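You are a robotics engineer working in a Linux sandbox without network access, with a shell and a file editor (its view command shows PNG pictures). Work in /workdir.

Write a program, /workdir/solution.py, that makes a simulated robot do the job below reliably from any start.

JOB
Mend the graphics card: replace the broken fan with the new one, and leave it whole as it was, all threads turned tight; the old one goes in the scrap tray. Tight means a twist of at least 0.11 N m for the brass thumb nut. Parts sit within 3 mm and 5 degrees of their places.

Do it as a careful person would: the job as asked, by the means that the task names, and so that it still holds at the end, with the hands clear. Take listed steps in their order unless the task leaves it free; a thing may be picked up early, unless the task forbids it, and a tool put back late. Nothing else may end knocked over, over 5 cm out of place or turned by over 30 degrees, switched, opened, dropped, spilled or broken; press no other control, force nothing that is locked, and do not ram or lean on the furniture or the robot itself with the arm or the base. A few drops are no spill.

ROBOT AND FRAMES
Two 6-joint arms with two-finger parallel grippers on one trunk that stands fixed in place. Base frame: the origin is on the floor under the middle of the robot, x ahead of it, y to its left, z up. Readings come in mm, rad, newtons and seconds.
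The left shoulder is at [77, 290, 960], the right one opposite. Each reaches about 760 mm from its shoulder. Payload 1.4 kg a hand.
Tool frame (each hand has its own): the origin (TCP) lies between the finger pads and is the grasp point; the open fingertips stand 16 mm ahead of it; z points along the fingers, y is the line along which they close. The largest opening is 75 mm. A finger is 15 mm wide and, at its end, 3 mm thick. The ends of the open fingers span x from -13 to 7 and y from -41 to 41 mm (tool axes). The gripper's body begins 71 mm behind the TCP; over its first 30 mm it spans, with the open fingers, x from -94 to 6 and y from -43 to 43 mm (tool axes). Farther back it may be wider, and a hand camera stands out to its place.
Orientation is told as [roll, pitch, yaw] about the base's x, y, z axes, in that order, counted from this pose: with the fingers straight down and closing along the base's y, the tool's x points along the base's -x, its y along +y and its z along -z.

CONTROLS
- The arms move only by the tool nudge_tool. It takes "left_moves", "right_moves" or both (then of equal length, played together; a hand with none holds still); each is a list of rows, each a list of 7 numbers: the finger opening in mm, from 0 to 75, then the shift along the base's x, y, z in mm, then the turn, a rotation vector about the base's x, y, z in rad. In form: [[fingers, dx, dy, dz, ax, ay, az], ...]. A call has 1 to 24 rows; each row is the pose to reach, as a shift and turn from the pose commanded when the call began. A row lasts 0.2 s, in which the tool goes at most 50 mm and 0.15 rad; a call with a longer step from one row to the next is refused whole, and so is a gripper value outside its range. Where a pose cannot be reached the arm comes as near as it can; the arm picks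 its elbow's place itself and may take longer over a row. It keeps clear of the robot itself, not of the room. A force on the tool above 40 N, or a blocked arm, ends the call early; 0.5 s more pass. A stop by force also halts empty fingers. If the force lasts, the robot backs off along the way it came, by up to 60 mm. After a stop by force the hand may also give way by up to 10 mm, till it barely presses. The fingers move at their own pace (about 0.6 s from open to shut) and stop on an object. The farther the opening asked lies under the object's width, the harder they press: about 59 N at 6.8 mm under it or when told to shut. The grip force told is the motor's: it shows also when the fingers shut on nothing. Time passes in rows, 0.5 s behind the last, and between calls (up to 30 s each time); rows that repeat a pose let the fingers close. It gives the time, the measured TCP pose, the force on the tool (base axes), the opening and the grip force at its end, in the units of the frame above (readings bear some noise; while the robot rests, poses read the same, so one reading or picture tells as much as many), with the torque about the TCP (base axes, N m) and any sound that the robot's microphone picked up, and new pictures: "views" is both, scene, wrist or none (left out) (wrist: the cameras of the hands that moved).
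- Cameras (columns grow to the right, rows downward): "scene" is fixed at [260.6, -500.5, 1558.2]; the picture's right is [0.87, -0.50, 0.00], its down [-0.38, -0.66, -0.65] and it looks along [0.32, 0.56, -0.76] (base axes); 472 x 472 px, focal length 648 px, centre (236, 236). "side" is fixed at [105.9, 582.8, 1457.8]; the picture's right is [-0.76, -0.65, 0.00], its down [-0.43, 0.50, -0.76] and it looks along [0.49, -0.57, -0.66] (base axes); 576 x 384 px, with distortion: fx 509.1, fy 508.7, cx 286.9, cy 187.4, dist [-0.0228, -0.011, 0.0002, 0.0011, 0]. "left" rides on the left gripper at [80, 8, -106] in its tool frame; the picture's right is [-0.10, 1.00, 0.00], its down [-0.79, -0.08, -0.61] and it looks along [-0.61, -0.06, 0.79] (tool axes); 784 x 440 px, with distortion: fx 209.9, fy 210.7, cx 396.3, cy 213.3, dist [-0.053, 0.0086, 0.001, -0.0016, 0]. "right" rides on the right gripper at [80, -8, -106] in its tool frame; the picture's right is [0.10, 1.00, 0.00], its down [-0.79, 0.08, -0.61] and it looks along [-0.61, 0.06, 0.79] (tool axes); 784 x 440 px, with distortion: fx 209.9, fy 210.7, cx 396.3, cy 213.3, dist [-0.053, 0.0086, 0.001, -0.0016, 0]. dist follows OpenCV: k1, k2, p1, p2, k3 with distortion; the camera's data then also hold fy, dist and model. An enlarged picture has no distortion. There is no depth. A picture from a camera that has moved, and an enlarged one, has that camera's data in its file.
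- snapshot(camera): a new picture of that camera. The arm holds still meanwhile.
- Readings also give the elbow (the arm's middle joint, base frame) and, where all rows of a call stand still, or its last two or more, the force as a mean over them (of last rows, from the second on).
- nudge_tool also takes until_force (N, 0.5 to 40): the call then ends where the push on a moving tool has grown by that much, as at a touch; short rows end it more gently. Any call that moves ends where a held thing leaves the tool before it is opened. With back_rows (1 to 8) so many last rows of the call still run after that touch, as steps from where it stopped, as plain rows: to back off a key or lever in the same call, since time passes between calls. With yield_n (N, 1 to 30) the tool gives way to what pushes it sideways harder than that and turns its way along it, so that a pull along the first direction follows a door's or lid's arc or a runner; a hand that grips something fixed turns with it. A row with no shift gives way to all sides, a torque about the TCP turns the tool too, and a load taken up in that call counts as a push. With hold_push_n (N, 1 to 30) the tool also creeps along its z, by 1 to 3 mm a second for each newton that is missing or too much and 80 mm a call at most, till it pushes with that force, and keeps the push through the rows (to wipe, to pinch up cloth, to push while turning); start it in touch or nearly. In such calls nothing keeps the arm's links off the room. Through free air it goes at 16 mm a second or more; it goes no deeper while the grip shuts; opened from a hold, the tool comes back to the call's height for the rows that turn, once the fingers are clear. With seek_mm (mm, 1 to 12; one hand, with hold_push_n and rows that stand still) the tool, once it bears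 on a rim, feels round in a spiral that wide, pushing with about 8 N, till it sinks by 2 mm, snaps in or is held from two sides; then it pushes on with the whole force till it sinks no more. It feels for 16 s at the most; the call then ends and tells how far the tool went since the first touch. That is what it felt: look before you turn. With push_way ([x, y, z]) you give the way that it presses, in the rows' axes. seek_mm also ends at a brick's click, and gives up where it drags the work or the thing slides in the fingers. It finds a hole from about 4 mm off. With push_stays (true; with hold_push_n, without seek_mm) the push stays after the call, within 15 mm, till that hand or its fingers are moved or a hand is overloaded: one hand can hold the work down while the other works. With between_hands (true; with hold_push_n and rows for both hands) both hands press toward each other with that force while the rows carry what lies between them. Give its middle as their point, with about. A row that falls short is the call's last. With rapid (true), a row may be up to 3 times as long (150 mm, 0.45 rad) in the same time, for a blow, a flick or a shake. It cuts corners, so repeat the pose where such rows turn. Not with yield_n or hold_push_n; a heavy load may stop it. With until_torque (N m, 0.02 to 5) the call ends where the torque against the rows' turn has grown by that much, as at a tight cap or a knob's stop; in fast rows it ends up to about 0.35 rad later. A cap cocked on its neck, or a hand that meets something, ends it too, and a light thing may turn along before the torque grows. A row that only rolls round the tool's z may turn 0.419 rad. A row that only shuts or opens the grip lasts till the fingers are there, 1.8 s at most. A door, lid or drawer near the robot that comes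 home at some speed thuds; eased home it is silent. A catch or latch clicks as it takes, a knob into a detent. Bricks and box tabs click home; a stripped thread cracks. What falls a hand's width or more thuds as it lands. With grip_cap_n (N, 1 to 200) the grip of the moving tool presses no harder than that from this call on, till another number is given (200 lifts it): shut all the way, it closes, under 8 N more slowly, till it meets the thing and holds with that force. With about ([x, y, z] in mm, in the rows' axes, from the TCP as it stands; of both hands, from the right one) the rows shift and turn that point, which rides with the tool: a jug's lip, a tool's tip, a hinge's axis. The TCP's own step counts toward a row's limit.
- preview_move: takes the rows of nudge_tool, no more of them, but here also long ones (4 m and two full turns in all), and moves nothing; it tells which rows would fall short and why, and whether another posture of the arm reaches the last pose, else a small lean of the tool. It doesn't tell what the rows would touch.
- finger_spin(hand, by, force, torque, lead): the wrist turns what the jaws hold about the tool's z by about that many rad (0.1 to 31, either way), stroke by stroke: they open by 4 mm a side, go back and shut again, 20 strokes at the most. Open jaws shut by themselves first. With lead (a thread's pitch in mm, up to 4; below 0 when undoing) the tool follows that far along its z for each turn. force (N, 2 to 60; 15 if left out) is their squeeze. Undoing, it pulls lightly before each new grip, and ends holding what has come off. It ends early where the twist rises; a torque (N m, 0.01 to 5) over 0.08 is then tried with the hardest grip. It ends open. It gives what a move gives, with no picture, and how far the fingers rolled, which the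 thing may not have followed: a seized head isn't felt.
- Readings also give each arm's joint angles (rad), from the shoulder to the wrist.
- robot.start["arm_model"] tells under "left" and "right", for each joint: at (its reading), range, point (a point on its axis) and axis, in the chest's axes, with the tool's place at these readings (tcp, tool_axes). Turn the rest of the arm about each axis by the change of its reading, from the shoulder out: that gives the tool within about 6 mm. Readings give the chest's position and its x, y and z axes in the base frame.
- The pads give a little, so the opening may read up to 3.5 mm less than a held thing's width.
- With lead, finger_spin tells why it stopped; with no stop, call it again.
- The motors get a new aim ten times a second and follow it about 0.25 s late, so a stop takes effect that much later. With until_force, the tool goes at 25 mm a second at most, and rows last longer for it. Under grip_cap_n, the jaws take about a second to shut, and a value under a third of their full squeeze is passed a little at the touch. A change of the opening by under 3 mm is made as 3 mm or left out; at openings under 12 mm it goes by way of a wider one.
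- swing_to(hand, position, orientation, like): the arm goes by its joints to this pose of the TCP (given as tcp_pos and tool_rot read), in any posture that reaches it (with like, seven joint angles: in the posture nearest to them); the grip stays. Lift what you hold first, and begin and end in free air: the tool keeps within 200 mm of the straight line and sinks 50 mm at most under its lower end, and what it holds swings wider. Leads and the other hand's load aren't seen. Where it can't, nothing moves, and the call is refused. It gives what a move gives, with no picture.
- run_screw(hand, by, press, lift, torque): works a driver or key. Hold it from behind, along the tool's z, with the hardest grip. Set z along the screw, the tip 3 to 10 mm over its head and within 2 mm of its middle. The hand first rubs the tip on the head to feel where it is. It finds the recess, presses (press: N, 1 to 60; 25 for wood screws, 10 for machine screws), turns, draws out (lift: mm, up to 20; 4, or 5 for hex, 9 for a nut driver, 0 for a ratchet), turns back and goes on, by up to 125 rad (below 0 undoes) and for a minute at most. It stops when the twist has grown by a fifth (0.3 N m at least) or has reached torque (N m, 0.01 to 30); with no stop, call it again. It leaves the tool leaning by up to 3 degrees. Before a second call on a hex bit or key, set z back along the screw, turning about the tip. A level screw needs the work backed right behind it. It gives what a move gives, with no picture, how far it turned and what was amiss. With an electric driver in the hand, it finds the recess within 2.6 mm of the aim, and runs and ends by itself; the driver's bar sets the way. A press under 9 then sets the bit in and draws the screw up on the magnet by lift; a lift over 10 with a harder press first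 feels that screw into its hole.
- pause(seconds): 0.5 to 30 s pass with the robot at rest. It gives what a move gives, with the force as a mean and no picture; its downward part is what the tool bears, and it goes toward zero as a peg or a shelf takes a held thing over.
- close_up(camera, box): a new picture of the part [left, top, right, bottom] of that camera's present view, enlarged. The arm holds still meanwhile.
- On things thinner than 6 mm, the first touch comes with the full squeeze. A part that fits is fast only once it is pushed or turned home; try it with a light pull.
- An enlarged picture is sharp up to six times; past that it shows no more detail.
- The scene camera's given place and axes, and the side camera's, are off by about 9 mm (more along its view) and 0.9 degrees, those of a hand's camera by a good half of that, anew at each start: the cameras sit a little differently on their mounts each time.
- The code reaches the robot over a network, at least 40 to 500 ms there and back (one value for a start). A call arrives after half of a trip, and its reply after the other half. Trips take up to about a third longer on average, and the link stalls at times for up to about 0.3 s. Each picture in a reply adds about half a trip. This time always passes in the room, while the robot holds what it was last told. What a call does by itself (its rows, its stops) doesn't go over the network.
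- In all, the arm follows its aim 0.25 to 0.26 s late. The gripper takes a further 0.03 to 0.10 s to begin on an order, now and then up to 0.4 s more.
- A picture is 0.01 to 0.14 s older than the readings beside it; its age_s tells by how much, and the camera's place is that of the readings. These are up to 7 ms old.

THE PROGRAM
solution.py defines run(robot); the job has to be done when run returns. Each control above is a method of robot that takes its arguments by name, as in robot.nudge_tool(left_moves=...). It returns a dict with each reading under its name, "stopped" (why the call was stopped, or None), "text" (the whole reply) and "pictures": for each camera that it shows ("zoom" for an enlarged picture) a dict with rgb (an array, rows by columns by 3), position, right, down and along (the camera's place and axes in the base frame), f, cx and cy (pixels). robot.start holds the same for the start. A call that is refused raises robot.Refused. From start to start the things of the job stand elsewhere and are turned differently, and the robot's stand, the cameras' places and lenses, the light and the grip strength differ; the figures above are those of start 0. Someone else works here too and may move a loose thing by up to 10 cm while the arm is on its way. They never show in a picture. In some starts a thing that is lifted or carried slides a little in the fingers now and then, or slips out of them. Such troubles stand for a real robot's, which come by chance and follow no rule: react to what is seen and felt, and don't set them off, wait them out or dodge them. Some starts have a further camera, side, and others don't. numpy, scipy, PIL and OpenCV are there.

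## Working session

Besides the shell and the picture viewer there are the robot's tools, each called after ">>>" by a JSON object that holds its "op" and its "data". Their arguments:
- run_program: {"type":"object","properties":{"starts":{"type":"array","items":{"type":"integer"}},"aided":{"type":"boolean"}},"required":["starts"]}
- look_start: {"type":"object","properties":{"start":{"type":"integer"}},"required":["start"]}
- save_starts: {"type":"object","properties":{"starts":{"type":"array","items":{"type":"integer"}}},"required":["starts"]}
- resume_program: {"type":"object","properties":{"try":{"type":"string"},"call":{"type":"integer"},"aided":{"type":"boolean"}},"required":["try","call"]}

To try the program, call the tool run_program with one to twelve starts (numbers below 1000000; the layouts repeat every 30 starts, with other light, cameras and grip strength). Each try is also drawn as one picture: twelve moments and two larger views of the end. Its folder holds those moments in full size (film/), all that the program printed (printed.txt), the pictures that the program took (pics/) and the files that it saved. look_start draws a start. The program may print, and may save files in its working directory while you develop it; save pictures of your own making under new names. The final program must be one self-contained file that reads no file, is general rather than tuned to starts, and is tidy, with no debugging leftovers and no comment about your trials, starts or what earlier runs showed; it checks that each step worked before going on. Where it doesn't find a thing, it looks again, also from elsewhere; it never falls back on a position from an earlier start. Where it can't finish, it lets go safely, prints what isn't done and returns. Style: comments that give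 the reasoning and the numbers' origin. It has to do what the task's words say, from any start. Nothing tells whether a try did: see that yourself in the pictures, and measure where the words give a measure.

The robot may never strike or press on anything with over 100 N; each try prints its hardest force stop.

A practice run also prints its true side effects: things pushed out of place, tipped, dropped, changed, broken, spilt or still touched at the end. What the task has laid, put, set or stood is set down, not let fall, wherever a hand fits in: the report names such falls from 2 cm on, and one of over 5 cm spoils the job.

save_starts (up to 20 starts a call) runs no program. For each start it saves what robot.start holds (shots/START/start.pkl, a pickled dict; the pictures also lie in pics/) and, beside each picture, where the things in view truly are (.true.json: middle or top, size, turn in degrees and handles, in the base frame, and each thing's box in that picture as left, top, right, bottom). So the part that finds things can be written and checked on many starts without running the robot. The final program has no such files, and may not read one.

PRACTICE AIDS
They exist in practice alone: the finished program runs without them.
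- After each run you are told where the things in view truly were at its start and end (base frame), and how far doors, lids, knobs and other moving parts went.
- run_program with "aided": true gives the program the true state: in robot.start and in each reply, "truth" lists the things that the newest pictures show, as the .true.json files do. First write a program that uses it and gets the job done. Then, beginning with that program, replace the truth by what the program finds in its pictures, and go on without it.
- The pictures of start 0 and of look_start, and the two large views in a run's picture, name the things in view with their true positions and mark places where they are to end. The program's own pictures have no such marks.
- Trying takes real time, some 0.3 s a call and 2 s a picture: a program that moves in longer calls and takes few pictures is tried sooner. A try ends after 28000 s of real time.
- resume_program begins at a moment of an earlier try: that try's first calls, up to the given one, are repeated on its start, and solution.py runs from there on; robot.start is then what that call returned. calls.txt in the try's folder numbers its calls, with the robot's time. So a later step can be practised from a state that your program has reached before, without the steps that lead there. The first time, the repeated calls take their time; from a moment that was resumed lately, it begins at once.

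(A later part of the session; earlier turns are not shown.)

```bash
cd /workdir; cat src/00_geom.py src/10_vision.py
```

```text
import collections
import contextlib
import copy
import functools
import itertools

import cv2
import numpy as np

DEG = np.pi / 180


# ---------------------------------------------------------------- geometry
# Poses are 4 x 4 matrices, lengths are in mm and angles in rad.

def rot(vector):
    return cv2.Rodrigues(np.asarray(vector, float))[0]


def rotvec(matrix):
    spin = np.array([matrix[2, 1] - matrix[1, 2], matrix[0, 2] - matrix[2, 0],
                     matrix[1, 0] - matrix[0, 1]]) / 2
    sine, cosine = np.linalg.norm(spin), (np.trace(matrix) - 1) / 2
    if sine < 1e-6:
        return spin if cosine > 0 else cv2.Rodrigues(np.ascontiguousarray(matrix))[0].ravel()
    return spin / sine * np.arctan2(sine, cosine)


def frame(matrix=None, place=(0, 0, 0)):
    pose = np.eye(4)
    pose[:3, 3] = place
    if matrix is not None:
        pose[:3, :3] = matrix
    return pose


def at(x=0.0, y=0.0, z=0.0, yaw=0.0):
    return frame(rot([0, 0, yaw]), (x, y, z))


def inv(pose):
    return frame(pose[:3, :3].T, -pose[:3, :3].T @ pose[:3, 3])


def apply(pose, points):
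    return np.asarray(points, float) @ pose[:3, :3].T + pose[:3, 3]


def twist(six):
    return frame(rot(six[3:]), six[:3])


def untwist(pose):
    return np.r_[pose[:3, 3], rotvec(pose[:3, :3])]


def gap_between(goal, pose):
    """Shift and turn, in base axes, that take pose to goal."""
    return np.r_[goal[:3, 3] - pose[:3, 3], rotvec(goal[:3, :3] @ pose[:3, :3].T)]


def yaw_of(pose):
    return np.arctan2(pose[1, 0], pose[0, 0])


def tilt_of(pose):
    return np.arccos(np.clip(pose[2, 2], -1, 1))


def wrap(angle, period=2 * np.pi):
    return (angle + period / 2) % period - period / 2


def level(pose, z=None):
    """The same place and heading, lying flat."""
    return at(pose[0, 3], pose[1, 3], pose[2, 3] if z is None else z, yaw_of(pose))


def corners(low, high):
    return np.array(list(itertools.product(*zip(low, high))), float)


def jacobian(function, steps):
    value = function(np.zeros(len(steps)))
    return value, np.stack([(function(d) - value) / d.sum() for d in np.diag(steps)], 1)


DOWN = frame(np.diag([-1.0, 1.0, -1.0]))  # fingers down, closing along y, camera on the -x side


# ---------------------------------------------------------------- fitting outlines to pictures

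SURE = 0.7  # 99 in 100 true fits meet this share of their edges; a tipped thing taken as flat meets 0.6


class View:
    """A picture with its camera, and a mask of what is known to be hidden in it."""

    def __init__(self, picture):
        self.rgb = picture["rgb"]
        self.image = cv2.GaussianBlur(self.rgb.astype(np.float32), (0, 0), 0.7)
        self.height, self.width = self.rgb.shape[:2]
        self.focal = np.array([picture["f"], picture.get("fy", picture["f"])])
        self.centre = np.array([picture["cx"], picture["cy"]]) - 0.5  # counted from pixel middles
        self.distortion = picture.get("dist")
        u, _, v = np.linalg.svd(np.c_[picture["right"], picture["down"], picture["along"]])
        self.pose = frame(u @ v, picture["position"])
        self.hidden = np.zeros((self.height, self.width), np.float32)

    def project(self, points):
        """Pixels of points given in the camera's frame."""
        flat = points[..., :2] / np.maximum(points[..., 2:], 1e-3)
        if self.distortion is not None:
            k1, k2, p1, p2, k3 = self.distortion
            x, y = flat[..., 0], flat[..., 1]
            r = np.minimum(x * x + y * y, 6)  # the lens model holds only about as far as the picture
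            gain = 1 + r * (k1 + r * (k2 + r * k3))
            flat = np.stack([x * gain + 2 * p1 * x * y + p2 * (r + 2 * x * x),
                             y * gain + p1 * (r + 2 * y * y) + 2 * p2 * x * y], -1)
        return flat * self.focal + self.centre

    def sample(self, spots, image):
        grid = spots.reshape(len(spots), -1, 2).astype(np.float32)
        values = cv2.remap(image, grid, None, cv2.INTER_LINEAR, borderMode=cv2.BORDER_REPLICATE)
        return values.reshape(spots.shape[:-1] + image.shape[2:])

    def shows(self, points):
        """Which points (camera frame) lie in the picture and are not hidden."""
        spots = self.project(points)
        inside = (spots > 3).all(-1) & (spots < [self.width - 4, self.height - 4]).all(-1)
        return inside & (points[..., 2] > 20) & (self.sample(spots[..., None, :], self.hidden)[..., 0] < 0.5)

    def area(self, outline, convex=False):
        """The pixels inside an outline (camera frame), or inside the hull of these points."""
        spots = np.clip(self.project(outline), -2e4, 2e4).round().astype(np.int32)
        return cv2.fillPoly(np.zeros_like(self.hidden), [cv2.convexHull(spots) if convex else spots], 1.0)

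    def without(self, area):
        """This view with an area hidden, and the 3 pixels round it that its blur reaches."""
        view = copy.copy(self)
        view.hidden = np.maximum(self.hidden, cv2.dilate(area, np.ones((7, 7))))
        return view


class Edges:
    """Points on a thing's edges: each with its tangent, the way from the edge's bright side to
    its dark side, and the mix of colour channels in which that is so."""

    def __init__(self, points, tangents, darker, colour):
        self.points = np.array(points, float)
        self.tangents, self.darker, self.colour = (
            np.broadcast_to(np.array(a, float), self.points.shape) for a in (tangents, darker, colour))

    def parts(self):
        return self.points, self.tangents, self.darker, self.colour

    def __add__(self, other):
        return Edges(*(np.r_[a, b] for a, b in zip(self.parts(), other.parts())))

    def __getitem__(self, which):
        return Edges(*(a[which] for a in self.parts()))

    def moved(self, pose):
        turn = pose[:3, :3].T
        return Edges(apply(pose, self.points), self.tangents @ turn, self.darker @ turn, self.colour)

    def in_picture(self, view):
        """Pixels of these edges (camera frame) and their normals, bright to dark."""
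        spots = view.project(self.points)
        along = view.project(self.points + 0.1 * self.tangents) - spots
        normals = np.c_[-along[:, 1], along[:, 0]] / (np.linalg.norm(along, axis=1)[:, None] + 1e-12)
        side = np.sum(normals * (view.project(self.points + 0.1 * self.darker) - spots), 1)
        return spots, normals * np.where(side < 0, -1, 1)[:, None]


def joined(edges):
    edges = list(edges)
    return sum(edges[1:], edges[0])


def segment(a, b, darker, colour, spacing=2.0):
    a, b = np.array(a, float), np.array(b, float)
    length = np.linalg.norm(b - a)
    count = max(1, round(length / spacing))
    return Edges(a + np.outer((np.arange(count) + 0.5) / count, b - a), (b - a) / length, darker, colour)


def ring(centre, radius, outward, colour, count, towards=0.0, half=np.pi):
    """A level circle, or the arc round one heading; outward is 1 where its outside is the
    darker side, else -1."""
    angles = towards + half * ((2 * np.arange(count) + 1) / count - 1)
    radial = np.c_[np.cos(angles), np.sin(angles), 0 * angles]
    return Edges(centre + radius * radial, np.cross([0, 0, 1], radial), outward * radial, colour)


def box_sides(eye, a, b, corner, outward, colour, spacing=2.0):
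    """The straight parts of a box's top rim (half sides a and b): those whose wall is turned
    away from the eye, and those whose wall faces it."""
    rim = joined(segment([corner - a, s * b, 0], [a - corner, s * b, 0], [0, s, 0], colour, spacing)
                 + segment([s * a, corner - b, 0], [s * a, b - corner, 0], [s, 0, 0], colour, spacing)
                 for s in (1, -1))
    facing = np.sum((eye - rim.points) * rim.darker, 1) > 0
    rim.darker = outward * rim.darker
    return rim[~facing], rim[facing]


def blocked(eye, points, low, high):
    """Which points a box hides from the eye."""
    way = np.where(abs(eye - points) < 1e-9, 1e-9, eye - points)
    a, b = (low - points) / way, (high - points) / way
    return np.maximum(np.minimum(a, b).max(1), 0) < np.minimum(np.maximum(a, b).min(1), 1)


def match_edges(view, edges, reach):
    """Search reach pixels to both sides of each edge point (camera frame) for a step of the
    right sense. Gives the normals, the places found, and which were found and are in view."""
    spots, normals = edges.in_picture(view)
    offsets = np.arange(-reach - 1, reach + 1.01, 0.5)
    probes = spots[:, None] + offsets[:, None] * normals[:, None]
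    along = normals[:, None, ::-1] * [1, -1]
    profile = sum(view.sample(probes + k * along, view.image) for k in (-1.5, 0, 1.5)) / 3
    profile = np.einsum("nsc,nc->ns", profile, edges.colour)
    drop, offsets = profile[:, :-2] - profile[:, 2:], offsets[1:-1]
    middle = drop[:, 1:-1]
    score = np.sqrt(np.maximum(middle, 0)) * np.exp(-0.5 * (offsets[1:-1] / reach) ** 2)
    score *= (middle >= drop[:, :-2]) & (middle > drop[:, 2:])
    peak = score.argmax(1) + 1
    a, b, c = (drop[np.arange(len(peak)), peak + k] for k in (-1, 0, 1))
    offset = offsets[peak] + 0.5 * np.clip(0.5 * (a - c) / np.minimum(a - 2 * b + c, -1e-6), -1, 1)
    found = spots + offset[:, None] * normals
    shown = view.shows(edges.points)
    # Under 3 grey levels a pixel, a step is not told from the cameras' grain.
    good = shown & (score.max(1) > 0) & (b > 3) & (view.sample(found[:, None], view.hidden)[:, 0] < 0.5)
    return normals, found, good, shown


class Fit:
    """A thing's pose in the camera's frame, refined on the edges that model(eye) gives for an
    eye at that place in the thing's frame. spread is how far the prior may be off."""

    def __init__(self, view, model, pose, spread, reaches, prior=None):
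        prior = pose if prior is None else prior
        belief = np.diag(1 / np.array(spread, float) ** 2)
        for reach in reaches:
            edges = model(inv(pose)[:3, 3])
            normals, found, good, shown = match_edges(view, edges.moved(pose), reach)

            def misses(step):
                return np.sum((view.project(apply(pose @ twist(step), edges.points)) - found) * normals, 1)

            for share in (1.0, 0.7, 0.5, 0.4):  # Tukey weights, ever narrower
                miss, slopes = jacobian(misses, [0.01] * 3 + [1e-4] * 3)
                width = max(1.0, reach * share)
                weights = good * np.maximum(0, 1 - (miss / width) ** 2) ** 2 / (0.5 * width) ** 2
                sureness = slopes.T @ (slopes * weights[:, None]) + belief
                pull = slopes.T @ (weights * miss) + belief @ untwist(inv(prior) @ pose)
                pose = pose @ twist(-np.linalg.solve(sureness, pull))
        self.pose, self.edges, self.shown = pose, edges, shown
        self.agreed = good & (abs(misses(np.zeros(6))) < 1.0)
        self.count = self.agreed.sum()
        self.share = self.count / max(1, shown.sum())
        self.doubt = np.sqrt(np.diag(np.linalg.inv(sureness)))


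def search(view, model, guesses, spread, span, step, keep=3):
    """The best fit within span of any of these poses (camera frame).

    Each guess is slid over a grid in its own plane; the few places where the blurred picture's
    gradients suit its edges best are then refined."""
    pixels = step * view.focal[0] / np.linalg.norm(guesses[0][:3, 3])
    blur = max(1.0, 0.6 * pixels)
    soft = cv2.GaussianBlur(view.image, (0, 0), blur)
    usable = np.pad(1 - view.hidden[1:-1, 1:-1], 1)[..., None] * np.float32(blur / 8)
    slopes = [cv2.Sobel(soft, -1, 1 - k, k) * usable for k in (0, 1)]
    ticks = np.arange(-span, span + 0.01, step)
    shifts = np.array([[x, y, 0] for x in ticks for y in ticks])
    peaks = []
    for guess in guesses:
        edges = model(inv(guess)[:3, 3])
        edges = edges[::max(1, len(edges.points) // 100)].moved(guess)
        normals = edges.in_picture(view)[1]
        spots = view.project(edges.points + (shifts @ guess[:3, :3].T)[:, None])
        drop = -sum(np.einsum("snc,nc->sn", view.sample(spots, slopes[k]), normals[:, k, None] * edges.colour)
                    for k in (0, 1))
        scores = np.tanh(drop / 8).mean(1).reshape(len(ticks), -1).astype(np.float32)
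        for k in np.flatnonzero(scores >= cv2.dilate(scores, np.ones((5, 5)))):
            peaks.append((scores.flat[k], guess @ at(*shifts[k])))
    peaks.sort(key=lambda peak: -peak[0])
    reaches = [max(2, k * pixels) for k in (2.0, 1.3, 0.8, 0.4, 0, 0)]
    return max((Fit(view, model, pose, spread, reaches) for _, pose in peaks[:keep]), key=lambda fit: fit.count)


def best_fit(fits):
    return max((fit for fit in fits if fit), key=lambda fit: fit.share, default=None)


RED, BLUE, GREY = (1, 0, 0), (0, 0, 1), (1 / 3, 1 / 3, 1 / 3)

# A finger's outline as its camera sees it, in the tool's frame with y counted from the pad:
# down the outer edge, over the tip and back up the pad's far edge. Triangulated from pictures at
# several openings; the tip is 11 mm wide and 16 mm ahead of the TCP.
FINGER_TIP = 16
FINGER = np.array([[5.6, 19.4, -39.6], [5.5, 7.64, -11.3], [5.33, 3.08, 15.0], [5.8, 1.9, 15.68],
                   [5.2, 0, 16], [-5.47, 0, 16], [-18.14, 0, 2.2], [-34.33, 1.1, -15.6]])


def finger_outlines(gap):
    whole = np.r_[[[6, 38, -105], [6, 38, -70], [6, 26, -50]], FINGER, [[-90, 2, -71], [-90, 0, -110]]]
    body = np.array([[-90, -90, -71], [-90, 90, -71], [6, 90, -71], [6, 90, -110], [6, -90, -110], [6, -90, -71]])
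    return [whole * [1, s, 1] + [0, s * gap / 2, 0] for s in (1, -1)] + [body]


def finger_edges(gap):
    edges = []
    for s in (1, -1):
        points = FINGER * [1, s, 1] + [0, s * gap / 2, 0]
        for i, darker in ((0, -s), (1, -s), (4, s), (5, s), (6, s)):
            edges.append(segment(points[i], points[i + 1], [0, darker, 0], GREY, 1.7)[1:-1])
        edges.append(Edges([points[3]] * 4, [0, 1, 0], [0, 0, -1], GREY))
    return joined(edges)


def hand_points(gap):
    """Points on the hand's underside, in the tool's frame: the fingers, and the body with the
    camera. The body's size is as told; the camera's housing ends at x = 97 and z = -93."""
    outline = np.r_[FINGER, [[-62, 5, -43], [-10, 10, -16]]]
    fingers = np.concatenate([outline * [1, s, 1] + [0, s * gap / 2, 0] for s in (1, -1)])
    body = [[x, y, -71] for x in (-94, -44, 6) for y in (-60, -30, 0, 30, 60)]
    camera = [[x, y, z] for x, z in ((35, -90), (65, -90), (97, -93), (105, -125)) for y in (-32, 0, 32)]
    return fingers, np.array(body + camera, float)
```

```bash
cd /workdir; cat src/15_things.py src/30_table.py
```

```text
# ---------------------------------------------------------------- the things
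# A thing's frame lies in the middle of its top, z up. The card's frame is that of its shroud,
# with x from the bracket towards the broken fan. The sizes were measured by fitting each
# outline to close-ups from several sides, and hold to about 0.1 mm.

TABLE = 740.0    # nominal; what it is off by goes into each arm's calibration
STUD_X, STUD_TOP = 67.0, 8.0
FAN_X, FAN_Z, PEG_TOP = 27.95, -3.2, -5.5


class Thing:
    period = 2 * np.pi     # the turn after which it looks the same
    ways = 2               # from so many sides the fingers can take it
    mark = (0, 0, 0)       # the middle of its tell-tale colour
    patch = 40             # how wide that colour spreads
    balance = 0            # the x of its centre of mass
    level_within = 0.07    # how far from level it may be found, unless it has fallen
    tips = ()              # turns (rotation vectors) in which it may lie after a fall
    look_alikes = ()       # other poses that share much of its outline
    cants = (0,)           # how far the hand may tip sideways to reach it

    def __init__(self, name):
        self.name = name
        self.pose = None      # where it was last seen,
        self.seen_by = None   # with which camera,
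        self.missing = False  # and whether it has since failed to be there
        self.seat = None      # its place in the card's frame, if it belongs to the card
        self.fitted = False   # whether it sits there
        self.in_hand = None   # its pose in the tool's frame, while it is held

    @property
    def height(self):
        return -self.low[2]

    @property
    def middle(self):
        return np.array([0, 0, -self.height / 2])

    @property
    def leeway(self):
        """How far its tilt may differ from the last one seen."""
        return self.level_within if self.pose is None or abs(self.pose[2, 2]) > 0.9 else 0.1

    def tipped(self, vector):
        """A turn about its middle."""
        return at(*self.middle) @ frame(rot(vector)) @ at(*-self.middle)

    def put(self, pose):
        self.pose, self.missing = pose, False

    def lying(self, x, y, yaw):
        return at(x, y, TABLE + self.height, yaw)

    def body(self, margin=0):
        return corners(np.subtract(self.low, margin), np.add(self.high, margin))

    def underside(self, margin=0):
        """Points at most 12 mm apart all over its bottom."""
        ticks = [np.linspace(a - margin, b + margin, int((b - a + 2 * margin) / 12) + 2)
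                 for a, b in zip(self.low[:2], self.high[:2])]
        return np.array([[x, y, self.low[2]] for x in ticks[0] for y in ticks[1]])

    def distance(self, points):
        """How far points (base frame) lie outside it, seen from above."""
        local = apply(inv(level(self.pose @ at(*self.middle))), points)[..., :2]
        return np.linalg.norm(local - np.clip(local, self.low[:2], self.high[:2]), axis=-1)

    def grip(self, yaw, lean):
        """The tool's pose in this thing's frame. The hand leans back towards its camera to reach
        farther; it then also takes the thing nearer its edge, and the tip's lower corner, 5.5 mm
        off its middle, keeps the same depth."""
        tip = at(-17 * lean, 0, 5.5 * np.sin(lean) - self.depth)
        return at(self.balance, yaw=yaw) @ tip @ frame(rot([0, -lean, 0])) @ at(z=FINGER_TIP) @ DOWN

    def covers(self, view, pose):
        """The pixels that it takes up at this pose (camera frame)."""
        return view.area(apply(pose, self.body()), convex=True)

    def recognised(self, fit, share):
        return fit.share >= share and fit.count >= min(50, 0.3 * len(fit.edges.points))


def both_ends_agree(fit):
    """An outline that lies one fan hole off still meets half of its edges, but all at one end."""
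    ends = fit.edges.points[:, 0] < 0, fit.edges.points[:, 0] >= 0
    return all(fit.agreed[end].sum() > 0.35 * fit.shown[end].sum() - 3 for end in ends)


class Fan(Thing):
    low, high, period, ways = (-25, -25, -10), (25, 25, 0), np.pi / 2, 4
    width, opening = 50, 68
    tips = [angle * DEG * axis for axis in np.eye(3)[:2] for angle in (15, -15, 30, -30, 45, -45)]
    clear = PEG_TOP - FAN_Z + 10   # so far above its seat it is just off its pins
    holes = joined(ring([x, y, 0], 2.3, -1, GREY, 10) for x in (-20, 20) for y in (-20, 20))
    label = ring([0, 0, -0.55], 7.18, 1, RED, 32)  # white on the blue hub
    blades, wall = ring([0, 0, 0], 23.47, 1, BLUE, 48), ring([0, 0, 0], 23.47, -1, RED, 24)

    @property
    def depth(self):
        """How far down its sides the fingers go. They must not catch the wider heat sink."""
        return 6 if self.fitted else 8

    def face(self, eye):
        """Behind the bore's near rim the eye sees bright blades, under the far one a dark wall."""
        near = np.sum((eye - self.blades.points) * self.blades.darker, 1) > 0.3 * eye[2]
        far = np.sum((eye - self.wall.points) * self.wall.darker, 1) > 0
        return self.holes + self.label + self.blades[near] + self.wall[far]

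    def edges(self, eye):
        """The face, and as much of the dark frame's outline as has a light ground behind it."""
        far, near = box_sides(eye, 25, 25, 4, -1, RED, 3.0)
        if self.in_hand is not None:
            return self.face(eye) + far
        return self.face(eye) + far + near.moved(at(z=-9.7))

    @staticmethod
    def tint(red, green, blue):
        return blue - red > 0.35


class BrokenFan(Fan):
    label = Fan.label[:0]  # its own is beige on beige
    blades, wall = ring([0, 0, 0], 23.47, 1, RED, 48), ring([0, 0, 0], 23.47, -1, GREY, 48)

    @staticmethod
    def tint(red, green, blue):
        return (red - blue > 0.45) & (red - green < 0.55) & (green - blue < 0.7)


class Shroud(Thing):
    low, high, period, patch = (-79, -29.5, -19), (79, 29.5, 0), np.pi, 110
    width, opening, depth = 59, 75, 12
    tips = Fan.tips[:8]  # it is too long to tip far lengthwise
    clear = STUD_TOP + 2.4
    holes = [ring([x, 0, 0], 22.5, -1, RED, 64) for x in (-FAN_X, FAN_X)]
    look_alikes = at(-2 * FAN_X), at(2 * FAN_X)
    cants = np.array([0, 4, -4, 8, -8, 12, -12]) * DEG  # each degree gains 4 mm; the higher pad keeps 6 mm of hold

    def edges(self, eye):
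        # Where a wall faces the eye, the rim is white on white.
        return box_sides(eye, 79, 29.5, 5, 1, RED)[0] + joined(self.holes)

    def recognised(self, fit, share):
        return super().recognised(fit, share) and both_ends_agree(fit)

    def covers(self, view, pose):
        area = super().covers(view, pose)
        for hole in self.holes:
            top, under = (view.area(apply(pose @ at(z=z), hole.points)) for z in (0, -2.5))
            area *= 1 - top * under
        return area

    @staticmethod
    def tint(red, green, blue):
        return (green > 0.25) & (red - blue > 0.1)


class Nut(Thing):
    low, high, patch, period, ways = (-8, -8, -16), (8, 8, 0), 16, 0, 8
    width, opening, depth = 15.8, 34, 10
    clear, level_within = STUD_TOP, 0.003
    pitch, thread = 0.8, 4.7   # it leaves its thread so far above the shroud, still on the stud
    rise = 0.0                 # how far above the shroud it stands while it is on its stud

    def edges(self, eye):
        """Its outline: bright or dark, brass has less blue and more red in it than its ground.
        The knurls' mean radius is 7.9 mm and the plain collar's 7.6 mm."""
        ground = (-0.6, 0, 1)
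        towards = np.arctan2(eye[1], eye[0])
        half = np.arccos(min(1, 7.8 / np.hypot(eye[0], eye[1])))
        edges = (ring([0, 0, -15.56], 7.6, -1, ground, 30, towards, half)
                 + ring([0, 0, -1.2], 7.9, -1, ground, 30, towards + np.pi, np.pi - half))
        for angle in (towards - half, towards + half):
            out = np.array([np.cos(angle), np.sin(angle), 0])
            edges += segment(7.6 * out - [0, 0, 15], 7.6 * out - [0, 0, 10], -out, ground, 1.5)
            edges += segment(7.9 * out - [0, 0, 8], 7.9 * out - [0, 0, 2], -out, ground, 1.5)
        return edges

    @staticmethod
    def tint(red, green, blue):
        return (green - blue > 0.7) & (red - green < 0.75)


class Tray(Thing):
    # It measures 120 x 110, but is easily seen a quarter turn off, so room is kept for a square.
    low, high, period, patch = (-60, -60, -26), (60, 60, 0), np.pi, 100
    floor, mark = -22, (0, 0, -18)

    def edges(self, eye):
        far, near = box_sides(eye, 60, 55, 12, -1, (-1, 1, 0), 3.0)
        return far + near.moved(at(z=-25))

    @staticmethod
    def tint(red, green, blue):
        return red - green > 0.75


def card_board():
    """The green board and its gold contacts, told from the mat by hue, since they mirror the
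    lamps and may be darker or brighter than it."""
    z, green, gold = -27.9, (0, -1, 1), (-1, 0, 1)
    return joined([segment([-95, 36.1, z], [80, 36.1, z], [0, -1, 0], green, 4),
                   segment([31, -33.1, z], [80, -33.1, z], [0, 1, 0], green, 4),
                   segment([-95, -33.1, z], [-61, -33.1, z], [0, 1, 0], green, 4),
                   segment([82.25, -31, z], [82.25, 34, z], [-1, 0, 0], green, 3),
                   segment([-43, -35.5, z], [27, -35.5, z], [0, 1, 0], RED, 3),
                   segment([-43, -40.65, z], [27, -40.65, z], [0, 1, 0], gold, 3),
                   segment([-57.6, -36.5, z], [-57.6, -40, z], [1, 0, 0], gold, 1),
                   segment([27.0, -36.5, z], [27.0, -40, z], [-1, 0, 0], gold, 1)])


def card_metal():
    """The ends of the heat sink's 18 fins and the three sockets behind the bracket."""
    fins = [Edges([[s * 76.2, y, -13] for y in np.linspace(-25.85, 25.85, 18)], [0, 1, 0], [s, 0, 0], RED)
            for s in (1, -1)]
    sockets = [segment([-88.2, y - 6, -21.2], [-88.2, y + 6, -21.2], [1, 0, 0], RED)
               + joined(segment([-97, y + 8 * s, -21.2], [-89, y + 8 * s, -21.2], [0, s, 0], RED) for s in (1, -1))
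               for y in (-20.2, 1.9, 23.95)]
    return joined(fins + sockets)


class Card(Thing):
    low, high = (-102, -42, -32), (84, 38, 16)
    opening, balance, cants = 75, -5, Shroud.cants
    mark, tint = (-FAN_X, 0, FAN_Z), staticmethod(Fan.tint)
    board, metal = card_board(), card_metal()
    look_alikes = (*Shroud.look_alikes, *(at(2 * k * FAN_X, yaw=np.pi) for k in (-1, 0, 1)))

    def __init__(self):
        super().__init__("card")
        self.shroud, self.old_fan, self.new_fan = Shroud("shroud"), BrokenFan("broken fan"), Fan("new fan")
        self.nuts = [Nut("thumb nut at the card's end"), Nut("thumb nut by the bracket")]
        self.parts = [self.shroud, self.old_fan, self.new_fan, *self.nuts]
        seats = [at(), at(FAN_X, 0, FAN_Z), at(FAN_X, 0, FAN_Z), at(STUD_X, 0, 16), at(-STUD_X, 0, 16)]
        for part, seat in zip(self.parts, seats):
            part.seat, part.fitted = seat, part is not self.new_fan

    @property
    def width(self):
        """It is taken by its shroud, or else by its heat sink."""
        return Shroud.width if self.shroud.fitted else 52.5

    @property
    def depth(self):
        return 14 if self.shroud.fitted else 22

    def recognised(self, fit, share):
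        return super().recognised(fit, share) and (not self.shroud.fitted or both_ends_agree(fit))

    def put(self, pose):
        super().put(pose)
        for part in self.parts:
            if part.fitted:
                part.put(pose @ part.seat)

    def round_shroud(self, eye):
        """What shows of the card itself while its shroud is on."""
        seen = ~blocked(eye, self.board.points, Shroud.low, Shroud.high)
        return self.board[seen] + Fan.label.moved(at(*self.mark))

    def edges(self, eye):
        if self.shroud.fitted:
            return self.shroud.edges(eye).moved(self.shroud.seat) + self.round_shroud(eye)
        base = self.board + self.metal
        hidden = (blocked(eye, base.points, (-75, -26, -28), (75, 26, -13.2))
                  | blocked(eye, base.points, (-53, -25, -13), (53, 25, FAN_Z)))
        fans = [(self.new_fan, at(*self.mark))] + [(fan, fan.seat) for fan in (self.old_fan, self.new_fan) if fan.fitted]
        return base[~hidden] + joined(fan.face(eye - seat[:3, 3]).moved(seat) for fan, seat in fans)


# ---------------------------------------------------------------- the table

class Ground:
    """The table seen from above: where the mat is, and how far the view over it is open."""
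    CELL, CORNER = 2.5, np.array([100, -560])
    GRID = np.dstack([*(np.mgrid[:320, :500] * CELL + CORNER[:, None, None]), np.zeros((320, 500))])

    # Beyond the mat anything may stand, and the leaflet does. It rises 265 mm as it leans back
    # about 100, and the same steep slope is kept from the things on the mat.
    SLOPE = 2.5

    def __init__(self):
        self.mat, self.open = np.zeros((2, 320, 500), np.uint8)
        self.room = self.beyond = np.zeros((320, 500), np.float32)

    def cells(self, points):
        cells = np.round((np.asarray(points)[..., :2] - self.CORNER) / self.CELL).astype(int)
        return tuple(np.clip(cells, 0, np.array(self.mat.shape) - 1).T)

    def colours(self, view, z):
        """Which cells of the plane at height z a view shows, and their red, green and blue as
        logarithms relative to the mat's, which takes out the lamps' and the camera's cast."""
        points = apply(inv(view.pose), self.GRID + [0, 0, z])
        shown = view.shows(points)
        colours = np.log(view.sample(view.project(points), view.image) + 8)
        middle = shown & (abs(self.GRID[..., :2] - [430, 50]) < [130, 250]).all(-1)  # mostly mat
        if middle.sum() < 1000:
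            middle = shown
        samples = colours[middle] if middle.any() else np.zeros((1, 3))
        blueness = samples[:, 2] - samples[:, 0]
        samples = samples[blueness >= np.median(blueness) - 0.1]  # drops the floor and the table
        mat = np.median(samples - samples[:, 1:2], 0) + np.median(samples[:, 1])
        return shown, np.moveaxis(colours - mat, -1, 0)

    def seeds(self, view, thing):
        """The places where a view shows most of this thing's colour, best first."""
        z = thing.lying(0, 0, 0)[2, 3] + thing.mark[2]
        shown, colours = self.colours(view, z)
        size = int(thing.patch / self.CELL) | 1
        amount = cv2.GaussianBlur((shown & thing.tint(*colours)).astype(np.float32), (0, 0), size / 3)
        peaks = (amount > 0.06) & (amount >= cv2.dilate(amount, np.ones((size, size))))
        if thing.pose is not None:  # what has been seen before is moved or rolls only so far
            peaks &= thing.distance(self.GRID) < 200
        return (self.GRID[peaks] + [0, 0, z])[np.argsort(-amount[peaks])]

    def add(self, view, things):
        """Take in the mat that a view shows: the largest patch of its colour, in light or shade,
        together with what is known to lie on it."""
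        shown, (red, green, blue) = self.colours(view, TABLE)
        blueness = cv2.GaussianBlur(blue - red, (0, 0), 1.5)
        plain = shown & (blueness > -0.04) & (blueness < 0.15) & (green > -1)  # table and paper: under -0.06
        plain = cv2.morphologyEx(plain.astype(np.uint8), cv2.MORPH_OPEN, np.ones((7, 7)))
        for thing in things:
            plain |= thing.distance(self.GRID) < 20
        outlines = cv2.findContours(plain, cv2.RETR_EXTERNAL, cv2.CHAIN_APPROX_NONE)[0]
        if not outlines:
            return
        outline = max(outlines, key=cv2.contourArea)
        cv2.fillPoly(self.mat, [cv2.convexHull(outline)], 1)
        eye = tuple(int(v) for v in self.cells(view.pose[:3, 3])[::-1])
        for point in outline[:, 0]:  # nothing tall stands between the eye and the mat that it sees
            cv2.line(self.open, eye, tuple(int(v) for v in point), 1, 2)
        self.open[self.GRID[..., 0] < 300] = 1  # where the arms themselves stand
        self.room = cv2.distanceTransform(self.mat & self.open, cv2.DIST_L2, 5) * self.CELL
        self.beyond = cv2.distanceTransform(1 - self.open, cv2.DIST_L2, 5) * self.CELL

    def headroom(self, points, things, margin):
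        """How far the lowest of these points is above what stands within margin of it."""
        beyond = self.beyond[self.cells(points)]
        tops = np.where(beyond > 0, TABLE + self.SLOPE * (beyond + margin), 0)
        for thing in things:
            top = apply(thing.pose, thing.body())[:, 2].max()
            tops = np.maximum(tops, top - self.SLOPE * np.maximum(thing.distance(points) - margin, 0))
        return (points[:, 2] - tops).min()

    def free(self, thing, pose, others, margin):
        """Whether the thing would lie on the mat here, that far from its edge and the others."""
        points = apply(pose, thing.underside())
        return (self.room[self.cells(points)].min() > margin
                and all(other.distance(points).min() > margin for other in others))

    def places(self, near):
        """Places on the mat, 15 mm apart, the nearest first."""
        places = self.GRID[::6, ::6, :2][self.room[::6, ::6] > 30]
        return places[np.argsort(np.linalg.norm(places - near[:2], axis=1))]
```

```bash
cd /workdir; cat src/20_arm.py
```

```text
# ---------------------------------------------------------------- the arms

REACH = 0.975  # of the arm's length; a straighter elbow no longer moves the hand in and out


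class Trouble(Exception):
    """A step that could not be done."""


class Link:
    """The robot, its arms and its newest readings."""

    def __init__(self, robot):
        self.robot, self.readings = robot, robot.start
        self.arms = [Arm(self, side) for side in ("left", "right")]

    def call(self, name, **arguments):
        try:
            reply = getattr(self.robot, name)(**arguments)
        except self.robot.Refused as why:
            raise Trouble(f"{name} was refused: {why}")
        if "left_tcp_pos" in reply:
            self.readings = reply
        return reply


class Camera:
    """A camera that is fixed in the room."""

    def __init__(self, link, name):
        self.link, self.name = link, name
        self.wide = View(link.robot.start["pictures"][name])

    @property
    def pose(self):
        return self.wide.pose

    def view(self, reply):
        view = View(next(iter(reply["pictures"].values())))
        view.pose = self.pose
        return view

    def snapshot(self):
        return self.view(self.link.call("snapshot", camera=self.name))

    def close_up(self, points):
        """An enlarged picture that holds these points (base frame)."""
        size = np.array([self.wide.width, self.wide.height])
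        spots = self.wide.project(apply(inv(self.pose), points))
        low, high = np.clip(spots.min(0), 0, size - 40), np.clip(spots.max(0), 40, size)
        box = [int(v) for v in (*low, *np.maximum(high, low + 20))]
        return self.view(self.link.call("close_up", camera=self.name, box=box))


class HandCamera(Camera):
    """A camera that rides on a hand. The hand is masked out of its views."""

    def __init__(self, arm):
        super().__init__(arm.link, arm.side)
        self.arm = arm
        self.seat = self.seat_as_told = inv(arm.read_pose()) @ self.wide.pose

    @property
    def pose(self):
        return self.arm.pose @ self.seat

    def view(self, reply):
        view = super().view(reply)
        outlines = [apply(inv(self.seat), outline) for outline in finger_outlines(self.arm.gap)]
        return view.without(np.max([view.area(outline) for outline in outlines], 0))

    def calibrate(self):
        """Find the camera's true seat on the hand from the open fingers in its picture."""
        told, edges = inv(self.seat_as_told), finger_edges(self.arm.gap)
        view = super().view(self.link.call("close_up", camera=self.name, box=[306, 170, 486, 270]))
        fit = max((Fit(view, lambda eye: edges, told @ at(0.8 * across, y, 0.6 * across),
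                       (8, 8, 8, 0.008, 0.008, 0.008), (30, 20, 12, 8, 5, 3, 2), told)
                   for across in (-9, -4.5, 0, 4.5, 9) for y in (-7, 0, 7)), key=lambda fit: fit.count)
        self.seat = inv(fit.pose)
        return fit.share > 0.7


class Chain:
    """The kinematics that robot.start tells for one arm."""
    JOINTS = [0, 1, 3, 4, 5, 6]  # the third of the seven listed joints does not move

    def __init__(self, model, chest):
        self.zero = np.array(model["at"])[self.JOINTS]
        self.limits = np.array(model["range"])[self.JOINTS]
        self.points = np.array(model["point"])[self.JOINTS] + chest
        axes = np.array(model["axis"])[self.JOINTS]
        self.axes = axes / np.linalg.norm(axes, axis=1)[:, None]
        u, _, v = np.linalg.svd(np.array(model["tool_axes"]).T)
        self.tool = frame(u @ v, np.array(model["tcp"]) + chest)
        self.foot = self.points[0, :2]
        self.wrist = apply(inv(self.tool), self.points[3])
        self.length = np.linalg.norm(np.diff(self.points[1:4], axis=0), axis=1).sum()

    def forward(self, q, slopes=False):
        pose, axes, points = np.eye(4), [], []
        for axis, point, angle in zip(self.axes, self.points, q - self.zero):
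            axes.append(pose[:3, :3] @ axis)
            points.append(apply(pose, point))
            turn = rot(axis * angle)
            pose = pose @ frame(turn, point - turn @ point)
        pose = pose @ self.tool
        if not slopes:
            return pose
        return pose, np.r_[np.cross(axes, pose[:3, 3] - points).T, np.transpose(axes)]

    def inverse(self, goal, q):
        """Joint angles for a pose, and by how much they miss it (1 rad counts as 300 mm)."""
        weights = np.array([1, 1, 1, 300, 300, 300.0])
        for _ in range(40):
            pose, slopes = self.forward(q, True)
            miss = gap_between(goal, pose) * weights
            if np.linalg.norm(miss) < 0.01:
                break
            slopes *= weights[:, None]
            step = np.linalg.solve(slopes.T @ slopes + 50 * np.eye(6), slopes.T @ miss)
            moved = np.clip(q + step * min(1, 0.4 / abs(step).max()), *self.limits.T)
            if abs(moved - q).max() < 1e-6:
                break
            q = moved
        return q, np.linalg.norm(miss)

    def bearing(self, place):
        return np.arctan2(place[1] - self.foot[1], place[0] - self.foot[0])

    def roll(self, pose):
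        """How far a tool that points about downward is turned from the arm's bearing."""
        return wrap(np.arctan2(-pose[0, 1], pose[1, 1]) - self.bearing(pose[:3, 3]))

    def wrist_place(self, pose):
        """How far out and up from the shoulder the wrist is at this pose, in arm's lengths."""
        wrist, shoulder = apply(pose, self.wrist), self.points[1]
        out = np.linalg.norm(wrist[:2] - self.foot) - np.linalg.norm(shoulder[:2] - self.foot)
        return np.array([out, wrist[2] - shoulder[2]]) / self.length

    def stretch(self, pose):
        return np.hypot(*self.wrist_place(pose))

    def reaches(self, pose, roll=np.pi):
        """Whether the arm can take this pose with its wrist rolled by at most so much."""
        out, up = self.wrist_place(pose)
        if not 0.45 < np.hypot(out, up) <= REACH:
            return False
        bearing = self.bearing(apply(pose, self.wrist + [0, 0, 74]))  # where the last two joints cross
        turned = rot([0, 0, -bearing]) @ pose[:3, :3]
        pitch = np.arctan2(turned[0, 2], -turned[2, 2])
        forearm = np.arctan2(up, out) - np.arccos(np.hypot(out, up))  # it is about as long as the upper arm
        # The wrist's stop lies at 0.2 rad, and the elbow meets the trunk 1.2 rad inward.
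        return (forearm - pitch < 0.12 and -np.sign(self.foot[1]) * bearing < 1.05
                and -turned[:, 0] @ [np.cos(pitch), 0, np.sin(pitch)] >= np.cos(roll))

    def canted(self, pose, cants):
        """The pose, tipped towards one finger by the first of these angles that brings it within reach."""
        axis = np.cross([0, 0, 1], pose[:3, 1])
        poses = (frame(rot(cant * axis) @ pose[:3, :3], pose[:3, 3]) for cant in cants)
        return next(filter(self.reaches, poses), pose)

    def drawn_in(self, pose):
        """The pose, drawn towards the arm's foot as far as it takes to bring it within reach."""
        inward = self.foot - pose[:2, 3]
        return next(filter(self.reaches, (at(*(share * inward)) @ pose for share in np.arange(0, 0.3, 0.01))), pose)


class Arm:
    """One arm, driven by where its fingers truly are rather than by where they are read."""

    # How far each joint trails its command before friction lets it go, and the play between its
    # motor and its link (half widths, measured with small steps in free air).
    DEAD_BAND = np.array([0.34, 1.2, 0.68, 0.6, 0.7, 0.72]) * DEG
    BIAS = np.array([0.05, -0.1, -0.15, 0, 0.02, 0.02]) * DEG
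    PLAY = np.array([0.15, 0, 0, 0.07, 0.09, 0.06]) * DEG  # gravity keeps the arm's own links to one side

    # Spread of the unknown errors: six joint offsets, the shoulder's height, the hand's seat on
    # the wrist (six), and last the x, y and heading of the thing that is being looked at.
    SPREAD = np.r_[[1.5 * DEG] * 6, 6, [0.8] * 3, [0.3 * DEG] * 3, 100, 100, 1]

    def __init__(self, link, side):
        self.link, self.side = link, side
        start = link.robot.start
        self.chain = Chain(start["arm_model"][side], start["chest position"])
        self.errors, self.doubt = np.zeros(16), np.diag(self.SPREAD ** 2)
        self.landmark, self.taught = None, False
        self.lead = np.zeros(6)   # command minus reading, per joint
        self.play = np.zeros(6)   # reading minus link, per joint
        self.q = self.read_joints()
        self.opening = min(75.0, self.gap)
        self.camera = HandCamera(self)
        self.held = None

    # ---- where it is

    def reading(self, name):
        return self.link.readings[f"{self.side}_{name}"]

    def read_pose(self):
        roll, pitch, yaw = self.reading("tool_rot")
        turn = rot([0, 0, yaw]) @ rot([0, pitch, 0]) @ rot([roll, 0, 0])
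        return frame(turn, self.reading("tcp_pos")) @ DOWN

    def read_joints(self):
        # The pose is told more finely than the joint angles are.
        told = np.array(self.reading("joint angles"))[Chain.JOINTS]
        return self.chain.inverse(self.read_pose(), told)[0]

    def pose_with(self, errors):
        bent = self.chain.forward(self.q - self.play + errors[:6])
        return at(z=errors[6]) @ bent @ twist(errors[7:13])

    @property
    def pose(self):
        return self.pose_with(self.errors)

    @property
    def gap(self):
        return self.reading("finger_gap")

    def joints_for(self, pose, near):
        """The readings (without play) at which the tool truly has this pose, and the miss."""
        bent = at(z=-self.errors[6]) @ pose @ inv(twist(self.errors[7:13]))
        q, miss = self.chain.inverse(bent, near + self.errors[:6])
        return q - self.errors[:6], miss

    def learn(self, thing, fit):
        """Kalman update of the arm's errors from the sight of a thing that lies flat.

        Its height and level are known. Its place is taken, in this order, to be just what it was
        at the last update, about where it was last seen, or anywhere."""
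        def misfit(step):
            errors = self.errors + step
            lies = thing.lying(*errors[13:])
            return untwist(inv(lies) @ self.pose_with(errors) @ self.camera.seat @ fit.pose)

        if self.taught and fit.share < SURE:
            return
        noise = np.diag(np.r_[[0.7] * 3, [0.25 * DEG] * 3] ** 2 + (3 * fit.doubt) ** 2)
        places = [(None, None)] * (self.landmark is thing)
        places += [(thing.pose, (8, 8, 3 * DEG))] * (thing.pose is not None)
        for pose, spread in places + [(self.camera.pose @ fit.pose, self.SPREAD[13:])]:
            if pose is not None:
                self.errors[13:] = pose[0, 3], pose[1, 3], yaw_of(pose)
                self.doubt[13:], self.doubt[:, 13:] = 0, 0
                self.doubt[13:, 13:] = np.diag(np.square(spread))
            miss, slopes = jacobian(misfit, self.SPREAD * 1e-4)
            weight = np.linalg.inv(slopes @ self.doubt @ slopes.T + noise)
            if miss @ weight @ miss < 22:  # chi-square of six values, passed once in a thousand
                gain = self.doubt @ slopes.T @ weight
                self.errors -= gain @ miss
                self.doubt -= gain @ slopes @ self.doubt
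                self.doubt[:6, :6] += np.eye(6) * (0.02 * DEG) ** 2  # sag changes with posture
                self.landmark, self.taught = thing, True
                return
        self.landmark = None

    # ---- moving

    def lead_for(self, q, way):
        """How much further the joints are commanded to make them go this way (-1 to 1 each).
        The shoulder takes 0.4 degrees more to lift for each 100 mm that the wrist is farther out."""
        reach = np.linalg.norm(apply(self.chain.forward(q), self.chain.wrist)[:2] - self.chain.foot)
        load = np.array([0, 0.002 * DEG * (reach - 355), 0, 0, 0, 0])
        return way * (self.DEAD_BAND + load) + self.BIAS - load

    def send(self, rows, rapid=False):
        """Play rows of (opening, joint aims, how much further each joint is commanded)."""
        limits = np.array([47, 0.145]) * (3 if rapid else 1)  # just under a row's
        last, steps = self.q + self.lead, []
        for opening, aim, lead in rows:
            step = gap_between(self.chain.forward(aim + lead), self.chain.forward(last))
            # Near full stretch a fast elbow outruns the shoulder, and the hand dips.
            count = int(max(*np.linalg.norm(step.reshape(2, 3), axis=1) / limits, abs(aim + lead - last)[2] / 0.1)) + 1
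            steps += [(opening, aim, command) for command in np.linspace(last, aim + lead, count + 1)[1:]]
            last = aim + lead
        for first in range(0, len(steps), 24):
            openings, aims, commands = zip(*steps[first:first + 24])
            origin, command = self.chain.forward(self.q + self.lead), commands[-1]
            moves = [[float(opening), *gap_between(self.chain.forward(q), origin).tolist()]
                     for opening, q in zip(openings, commands)]
            reply = self.link.call("nudge_tool", **{f"{self.side}_moves": moves}, rapid=rapid)
            stop = reply["stopped"] or next((key for key in reply if "out of reach" in key), None)
            before, self.q, self.opening = self.q, self.read_joints(), openings[-1]
            for step in np.diff([before, *(() if stop else aims[:-1]), self.q], axis=0):
                self.play = np.clip(self.play + step, -self.PLAY, self.PLAY)
            self.lead = command - self.q
            if stop:
                for arm in self.link.arms:
                    arm.command_anew()
                raise Trouble(f"the {self.side} arm stopped: {stop}")

    def command_anew(self):
        """Rows count from the last command, and a stop of either arm changes those of both. A
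        swing to where the arm stands makes it known again."""
        command = self.read_joints()
        with contextlib.suppress(Trouble):
            self.link.call("swing_to", hand=self.side, position=self.reading("tcp_pos"),
                           orientation=self.reading("tool_rot"), like=self.reading("joint angles"))
        self.q = self.read_joints()
        self.lead = command - self.q

    def follow(self, poses, opening=None, rapid=False):
        """Go through these true poses, each joint led by its dead band in the way that it goes.

        With an opening the fingers go there first, while the arm pushes no way."""
        q, rows, way = self.q - self.play, [], np.clip(self.lead / self.DEAD_BAND, -1, 1)
        if opening is None:
            opening = self.opening
        else:
            way, idle = 0, self.lead_for(q, 0)
            rows = [(self.opening, self.q, idle)] * 2 + [(opening, self.q, idle)]
        if opening == 0:
            self.landmark = None  # shut fingers move things
        for pose in poses:
            aim, miss = self.joints_for(pose, q)
            if miss > (5 if pose is poses[-1] else 30):  # on the way, a joint may skirt its limit
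                raise Trouble(f"the {self.side} arm cannot reach {pose[:3, 3].round()}")
            way = np.clip(way + (aim - q) / (0.1 * DEG), -1, 1)
            rows.append((opening, aim + way * self.PLAY, self.lead_for(aim, way)))
            q = aim
        rest = rows[-1:] * (2 if len(poses) > 1 else 0)  # lets the joints stop before they are read
        self.send(rows + rest, rapid)

    def fingers(self, opening):
        self.follow([], opening)

    def line(self, goal, step, start=None):
        """Poses on the straight way to goal; the wrist turns round by the side it can."""
        start = self.pose if start is None else start
        headings = [self.chain.bearing(pose[:3, 3]) + self.chain.roll(pose) for pose in (start, goal)]
        leans = [rot([0, 0, -h]) @ pose[:3, :3] for h, pose in zip(headings, (start, goal))]
        lean, shift = rotvec(leans[1] @ leans[0].T), goal[:3, 3] - start[:3, 3]
        turn = headings[1] - headings[0]
        count = int(max(np.linalg.norm(shift) / step, np.hypot(np.linalg.norm(lean), turn) / 0.12)) + 1
        return [frame(rot([0, 0, headings[0] + s * turn]) @ rot(s * lean) @ leans[0],
                      start[:3, 3] + s * shift) for s in np.arange(1, count + 1) / count]

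    def move(self, goal, step=10.0, opening=None):
        self.follow(self.line(goal, step), opening)

    def slopes(self, point):
        """How a point of the tool shifts, and the tool turns, with each joint."""
        pose, slopes = self.chain.forward(self.q, True)
        slopes[:3] += np.cross(slopes[3:].T, pose[:3, :3] @ point).T
        return slopes

    def slant(self, point):
        """How far a point of the tool goes in x and y for each mm that the shoulder lifts it."""
        way = self.slopes(point)[:3, 1]
        return way[:2] / way[2]

    def dip(self, depth):
        """Lower the tool by the shoulder alone. Joints that start one after the other make it
        stray by 1 to 3 mm; this way is slanted, but known exactly."""
        shoulder = np.eye(6)[1]
        goal = self.q - shoulder * depth / self.slopes((0, 0, 0))[2, 1]
        aims = np.linspace(self.q, goal, int(depth / 1.2) + 2)
        self.send([(self.opening, aim, self.lead_for(aim, np.sign(aim - self.q))) for aim in aims])
        # Its friction varies by some mm, so what it fell short by is commanded on top.
        aims = np.linspace(self.q, self.q + shoulder * (goal - self.q), 4)
        self.send([(self.opening, aim, self.lead) for aim in aims[1:]])

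    def touch_down(self):
        """Go down in short steps till the tool no longer follows."""
        for _ in range(40):
            before = self.pose
            self.move(at(z=-8) @ before, 2.5)
            if self.pose[2, 3] > before[2, 3] - 3:
                return

    def settle(self, goal, slack, point=(0, 0, 0), tries=10, slant=(0, 0)):
        """Bring a point of the tool within slack (sideways, height, tilt, heading) of its goal,
        where sideways counts from the line of this slant. Gives the number of tries that it took.

        A joint that moves lands with a scatter of about 0.15 degrees, so each try moves as few
        joints as will do and leaves the rest stuck in the middle of their dead bands."""
        weights = np.eye(6)
        weights[:2, 2] -= slant
        weights /= np.array(slack)[[0, 0, 1, 2, 2, 3], None]
        choices = [np.array(c) for c in itertools.product((False, True), repeat=6) if any(c)]
        for done in range(tries):
            miss = weights @ gap_between(goal @ at(*point), self.pose @ at(*point))
            if abs(miss).max() < 1:
                return done
            if np.linalg.norm(self.reading("contact_force")) > 22:  # friction alone reads up to 15 N
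                raise Trouble(f"the {self.side} hand bears on something")
            slopes = weights @ self.slopes(point)
            best, step = np.inf, None
            for moved in choices:
                part = np.linalg.lstsq(slopes[:, moved], miss, rcond=None)[0]
                cost = (np.sum((miss - slopes[:, moved] @ part) ** 2)
                        + np.sum((slopes[:, moved] * 0.07 * DEG) ** 2))
                if cost < best:
                    best, step = cost, np.zeros(6)
                    step[moved] = part
            way = np.sign(step)
            step *= min(1, 2.5 * DEG / abs(step).max())
            aim = self.q + step + abs(way) * (way * self.PLAY - self.play)
            lead = self.lead_for(aim, 0.9 * way)
            self.send([(self.opening, aim, np.where(way * (self.lead - lead) > 0, self.lead, lead))])
        return tries
```

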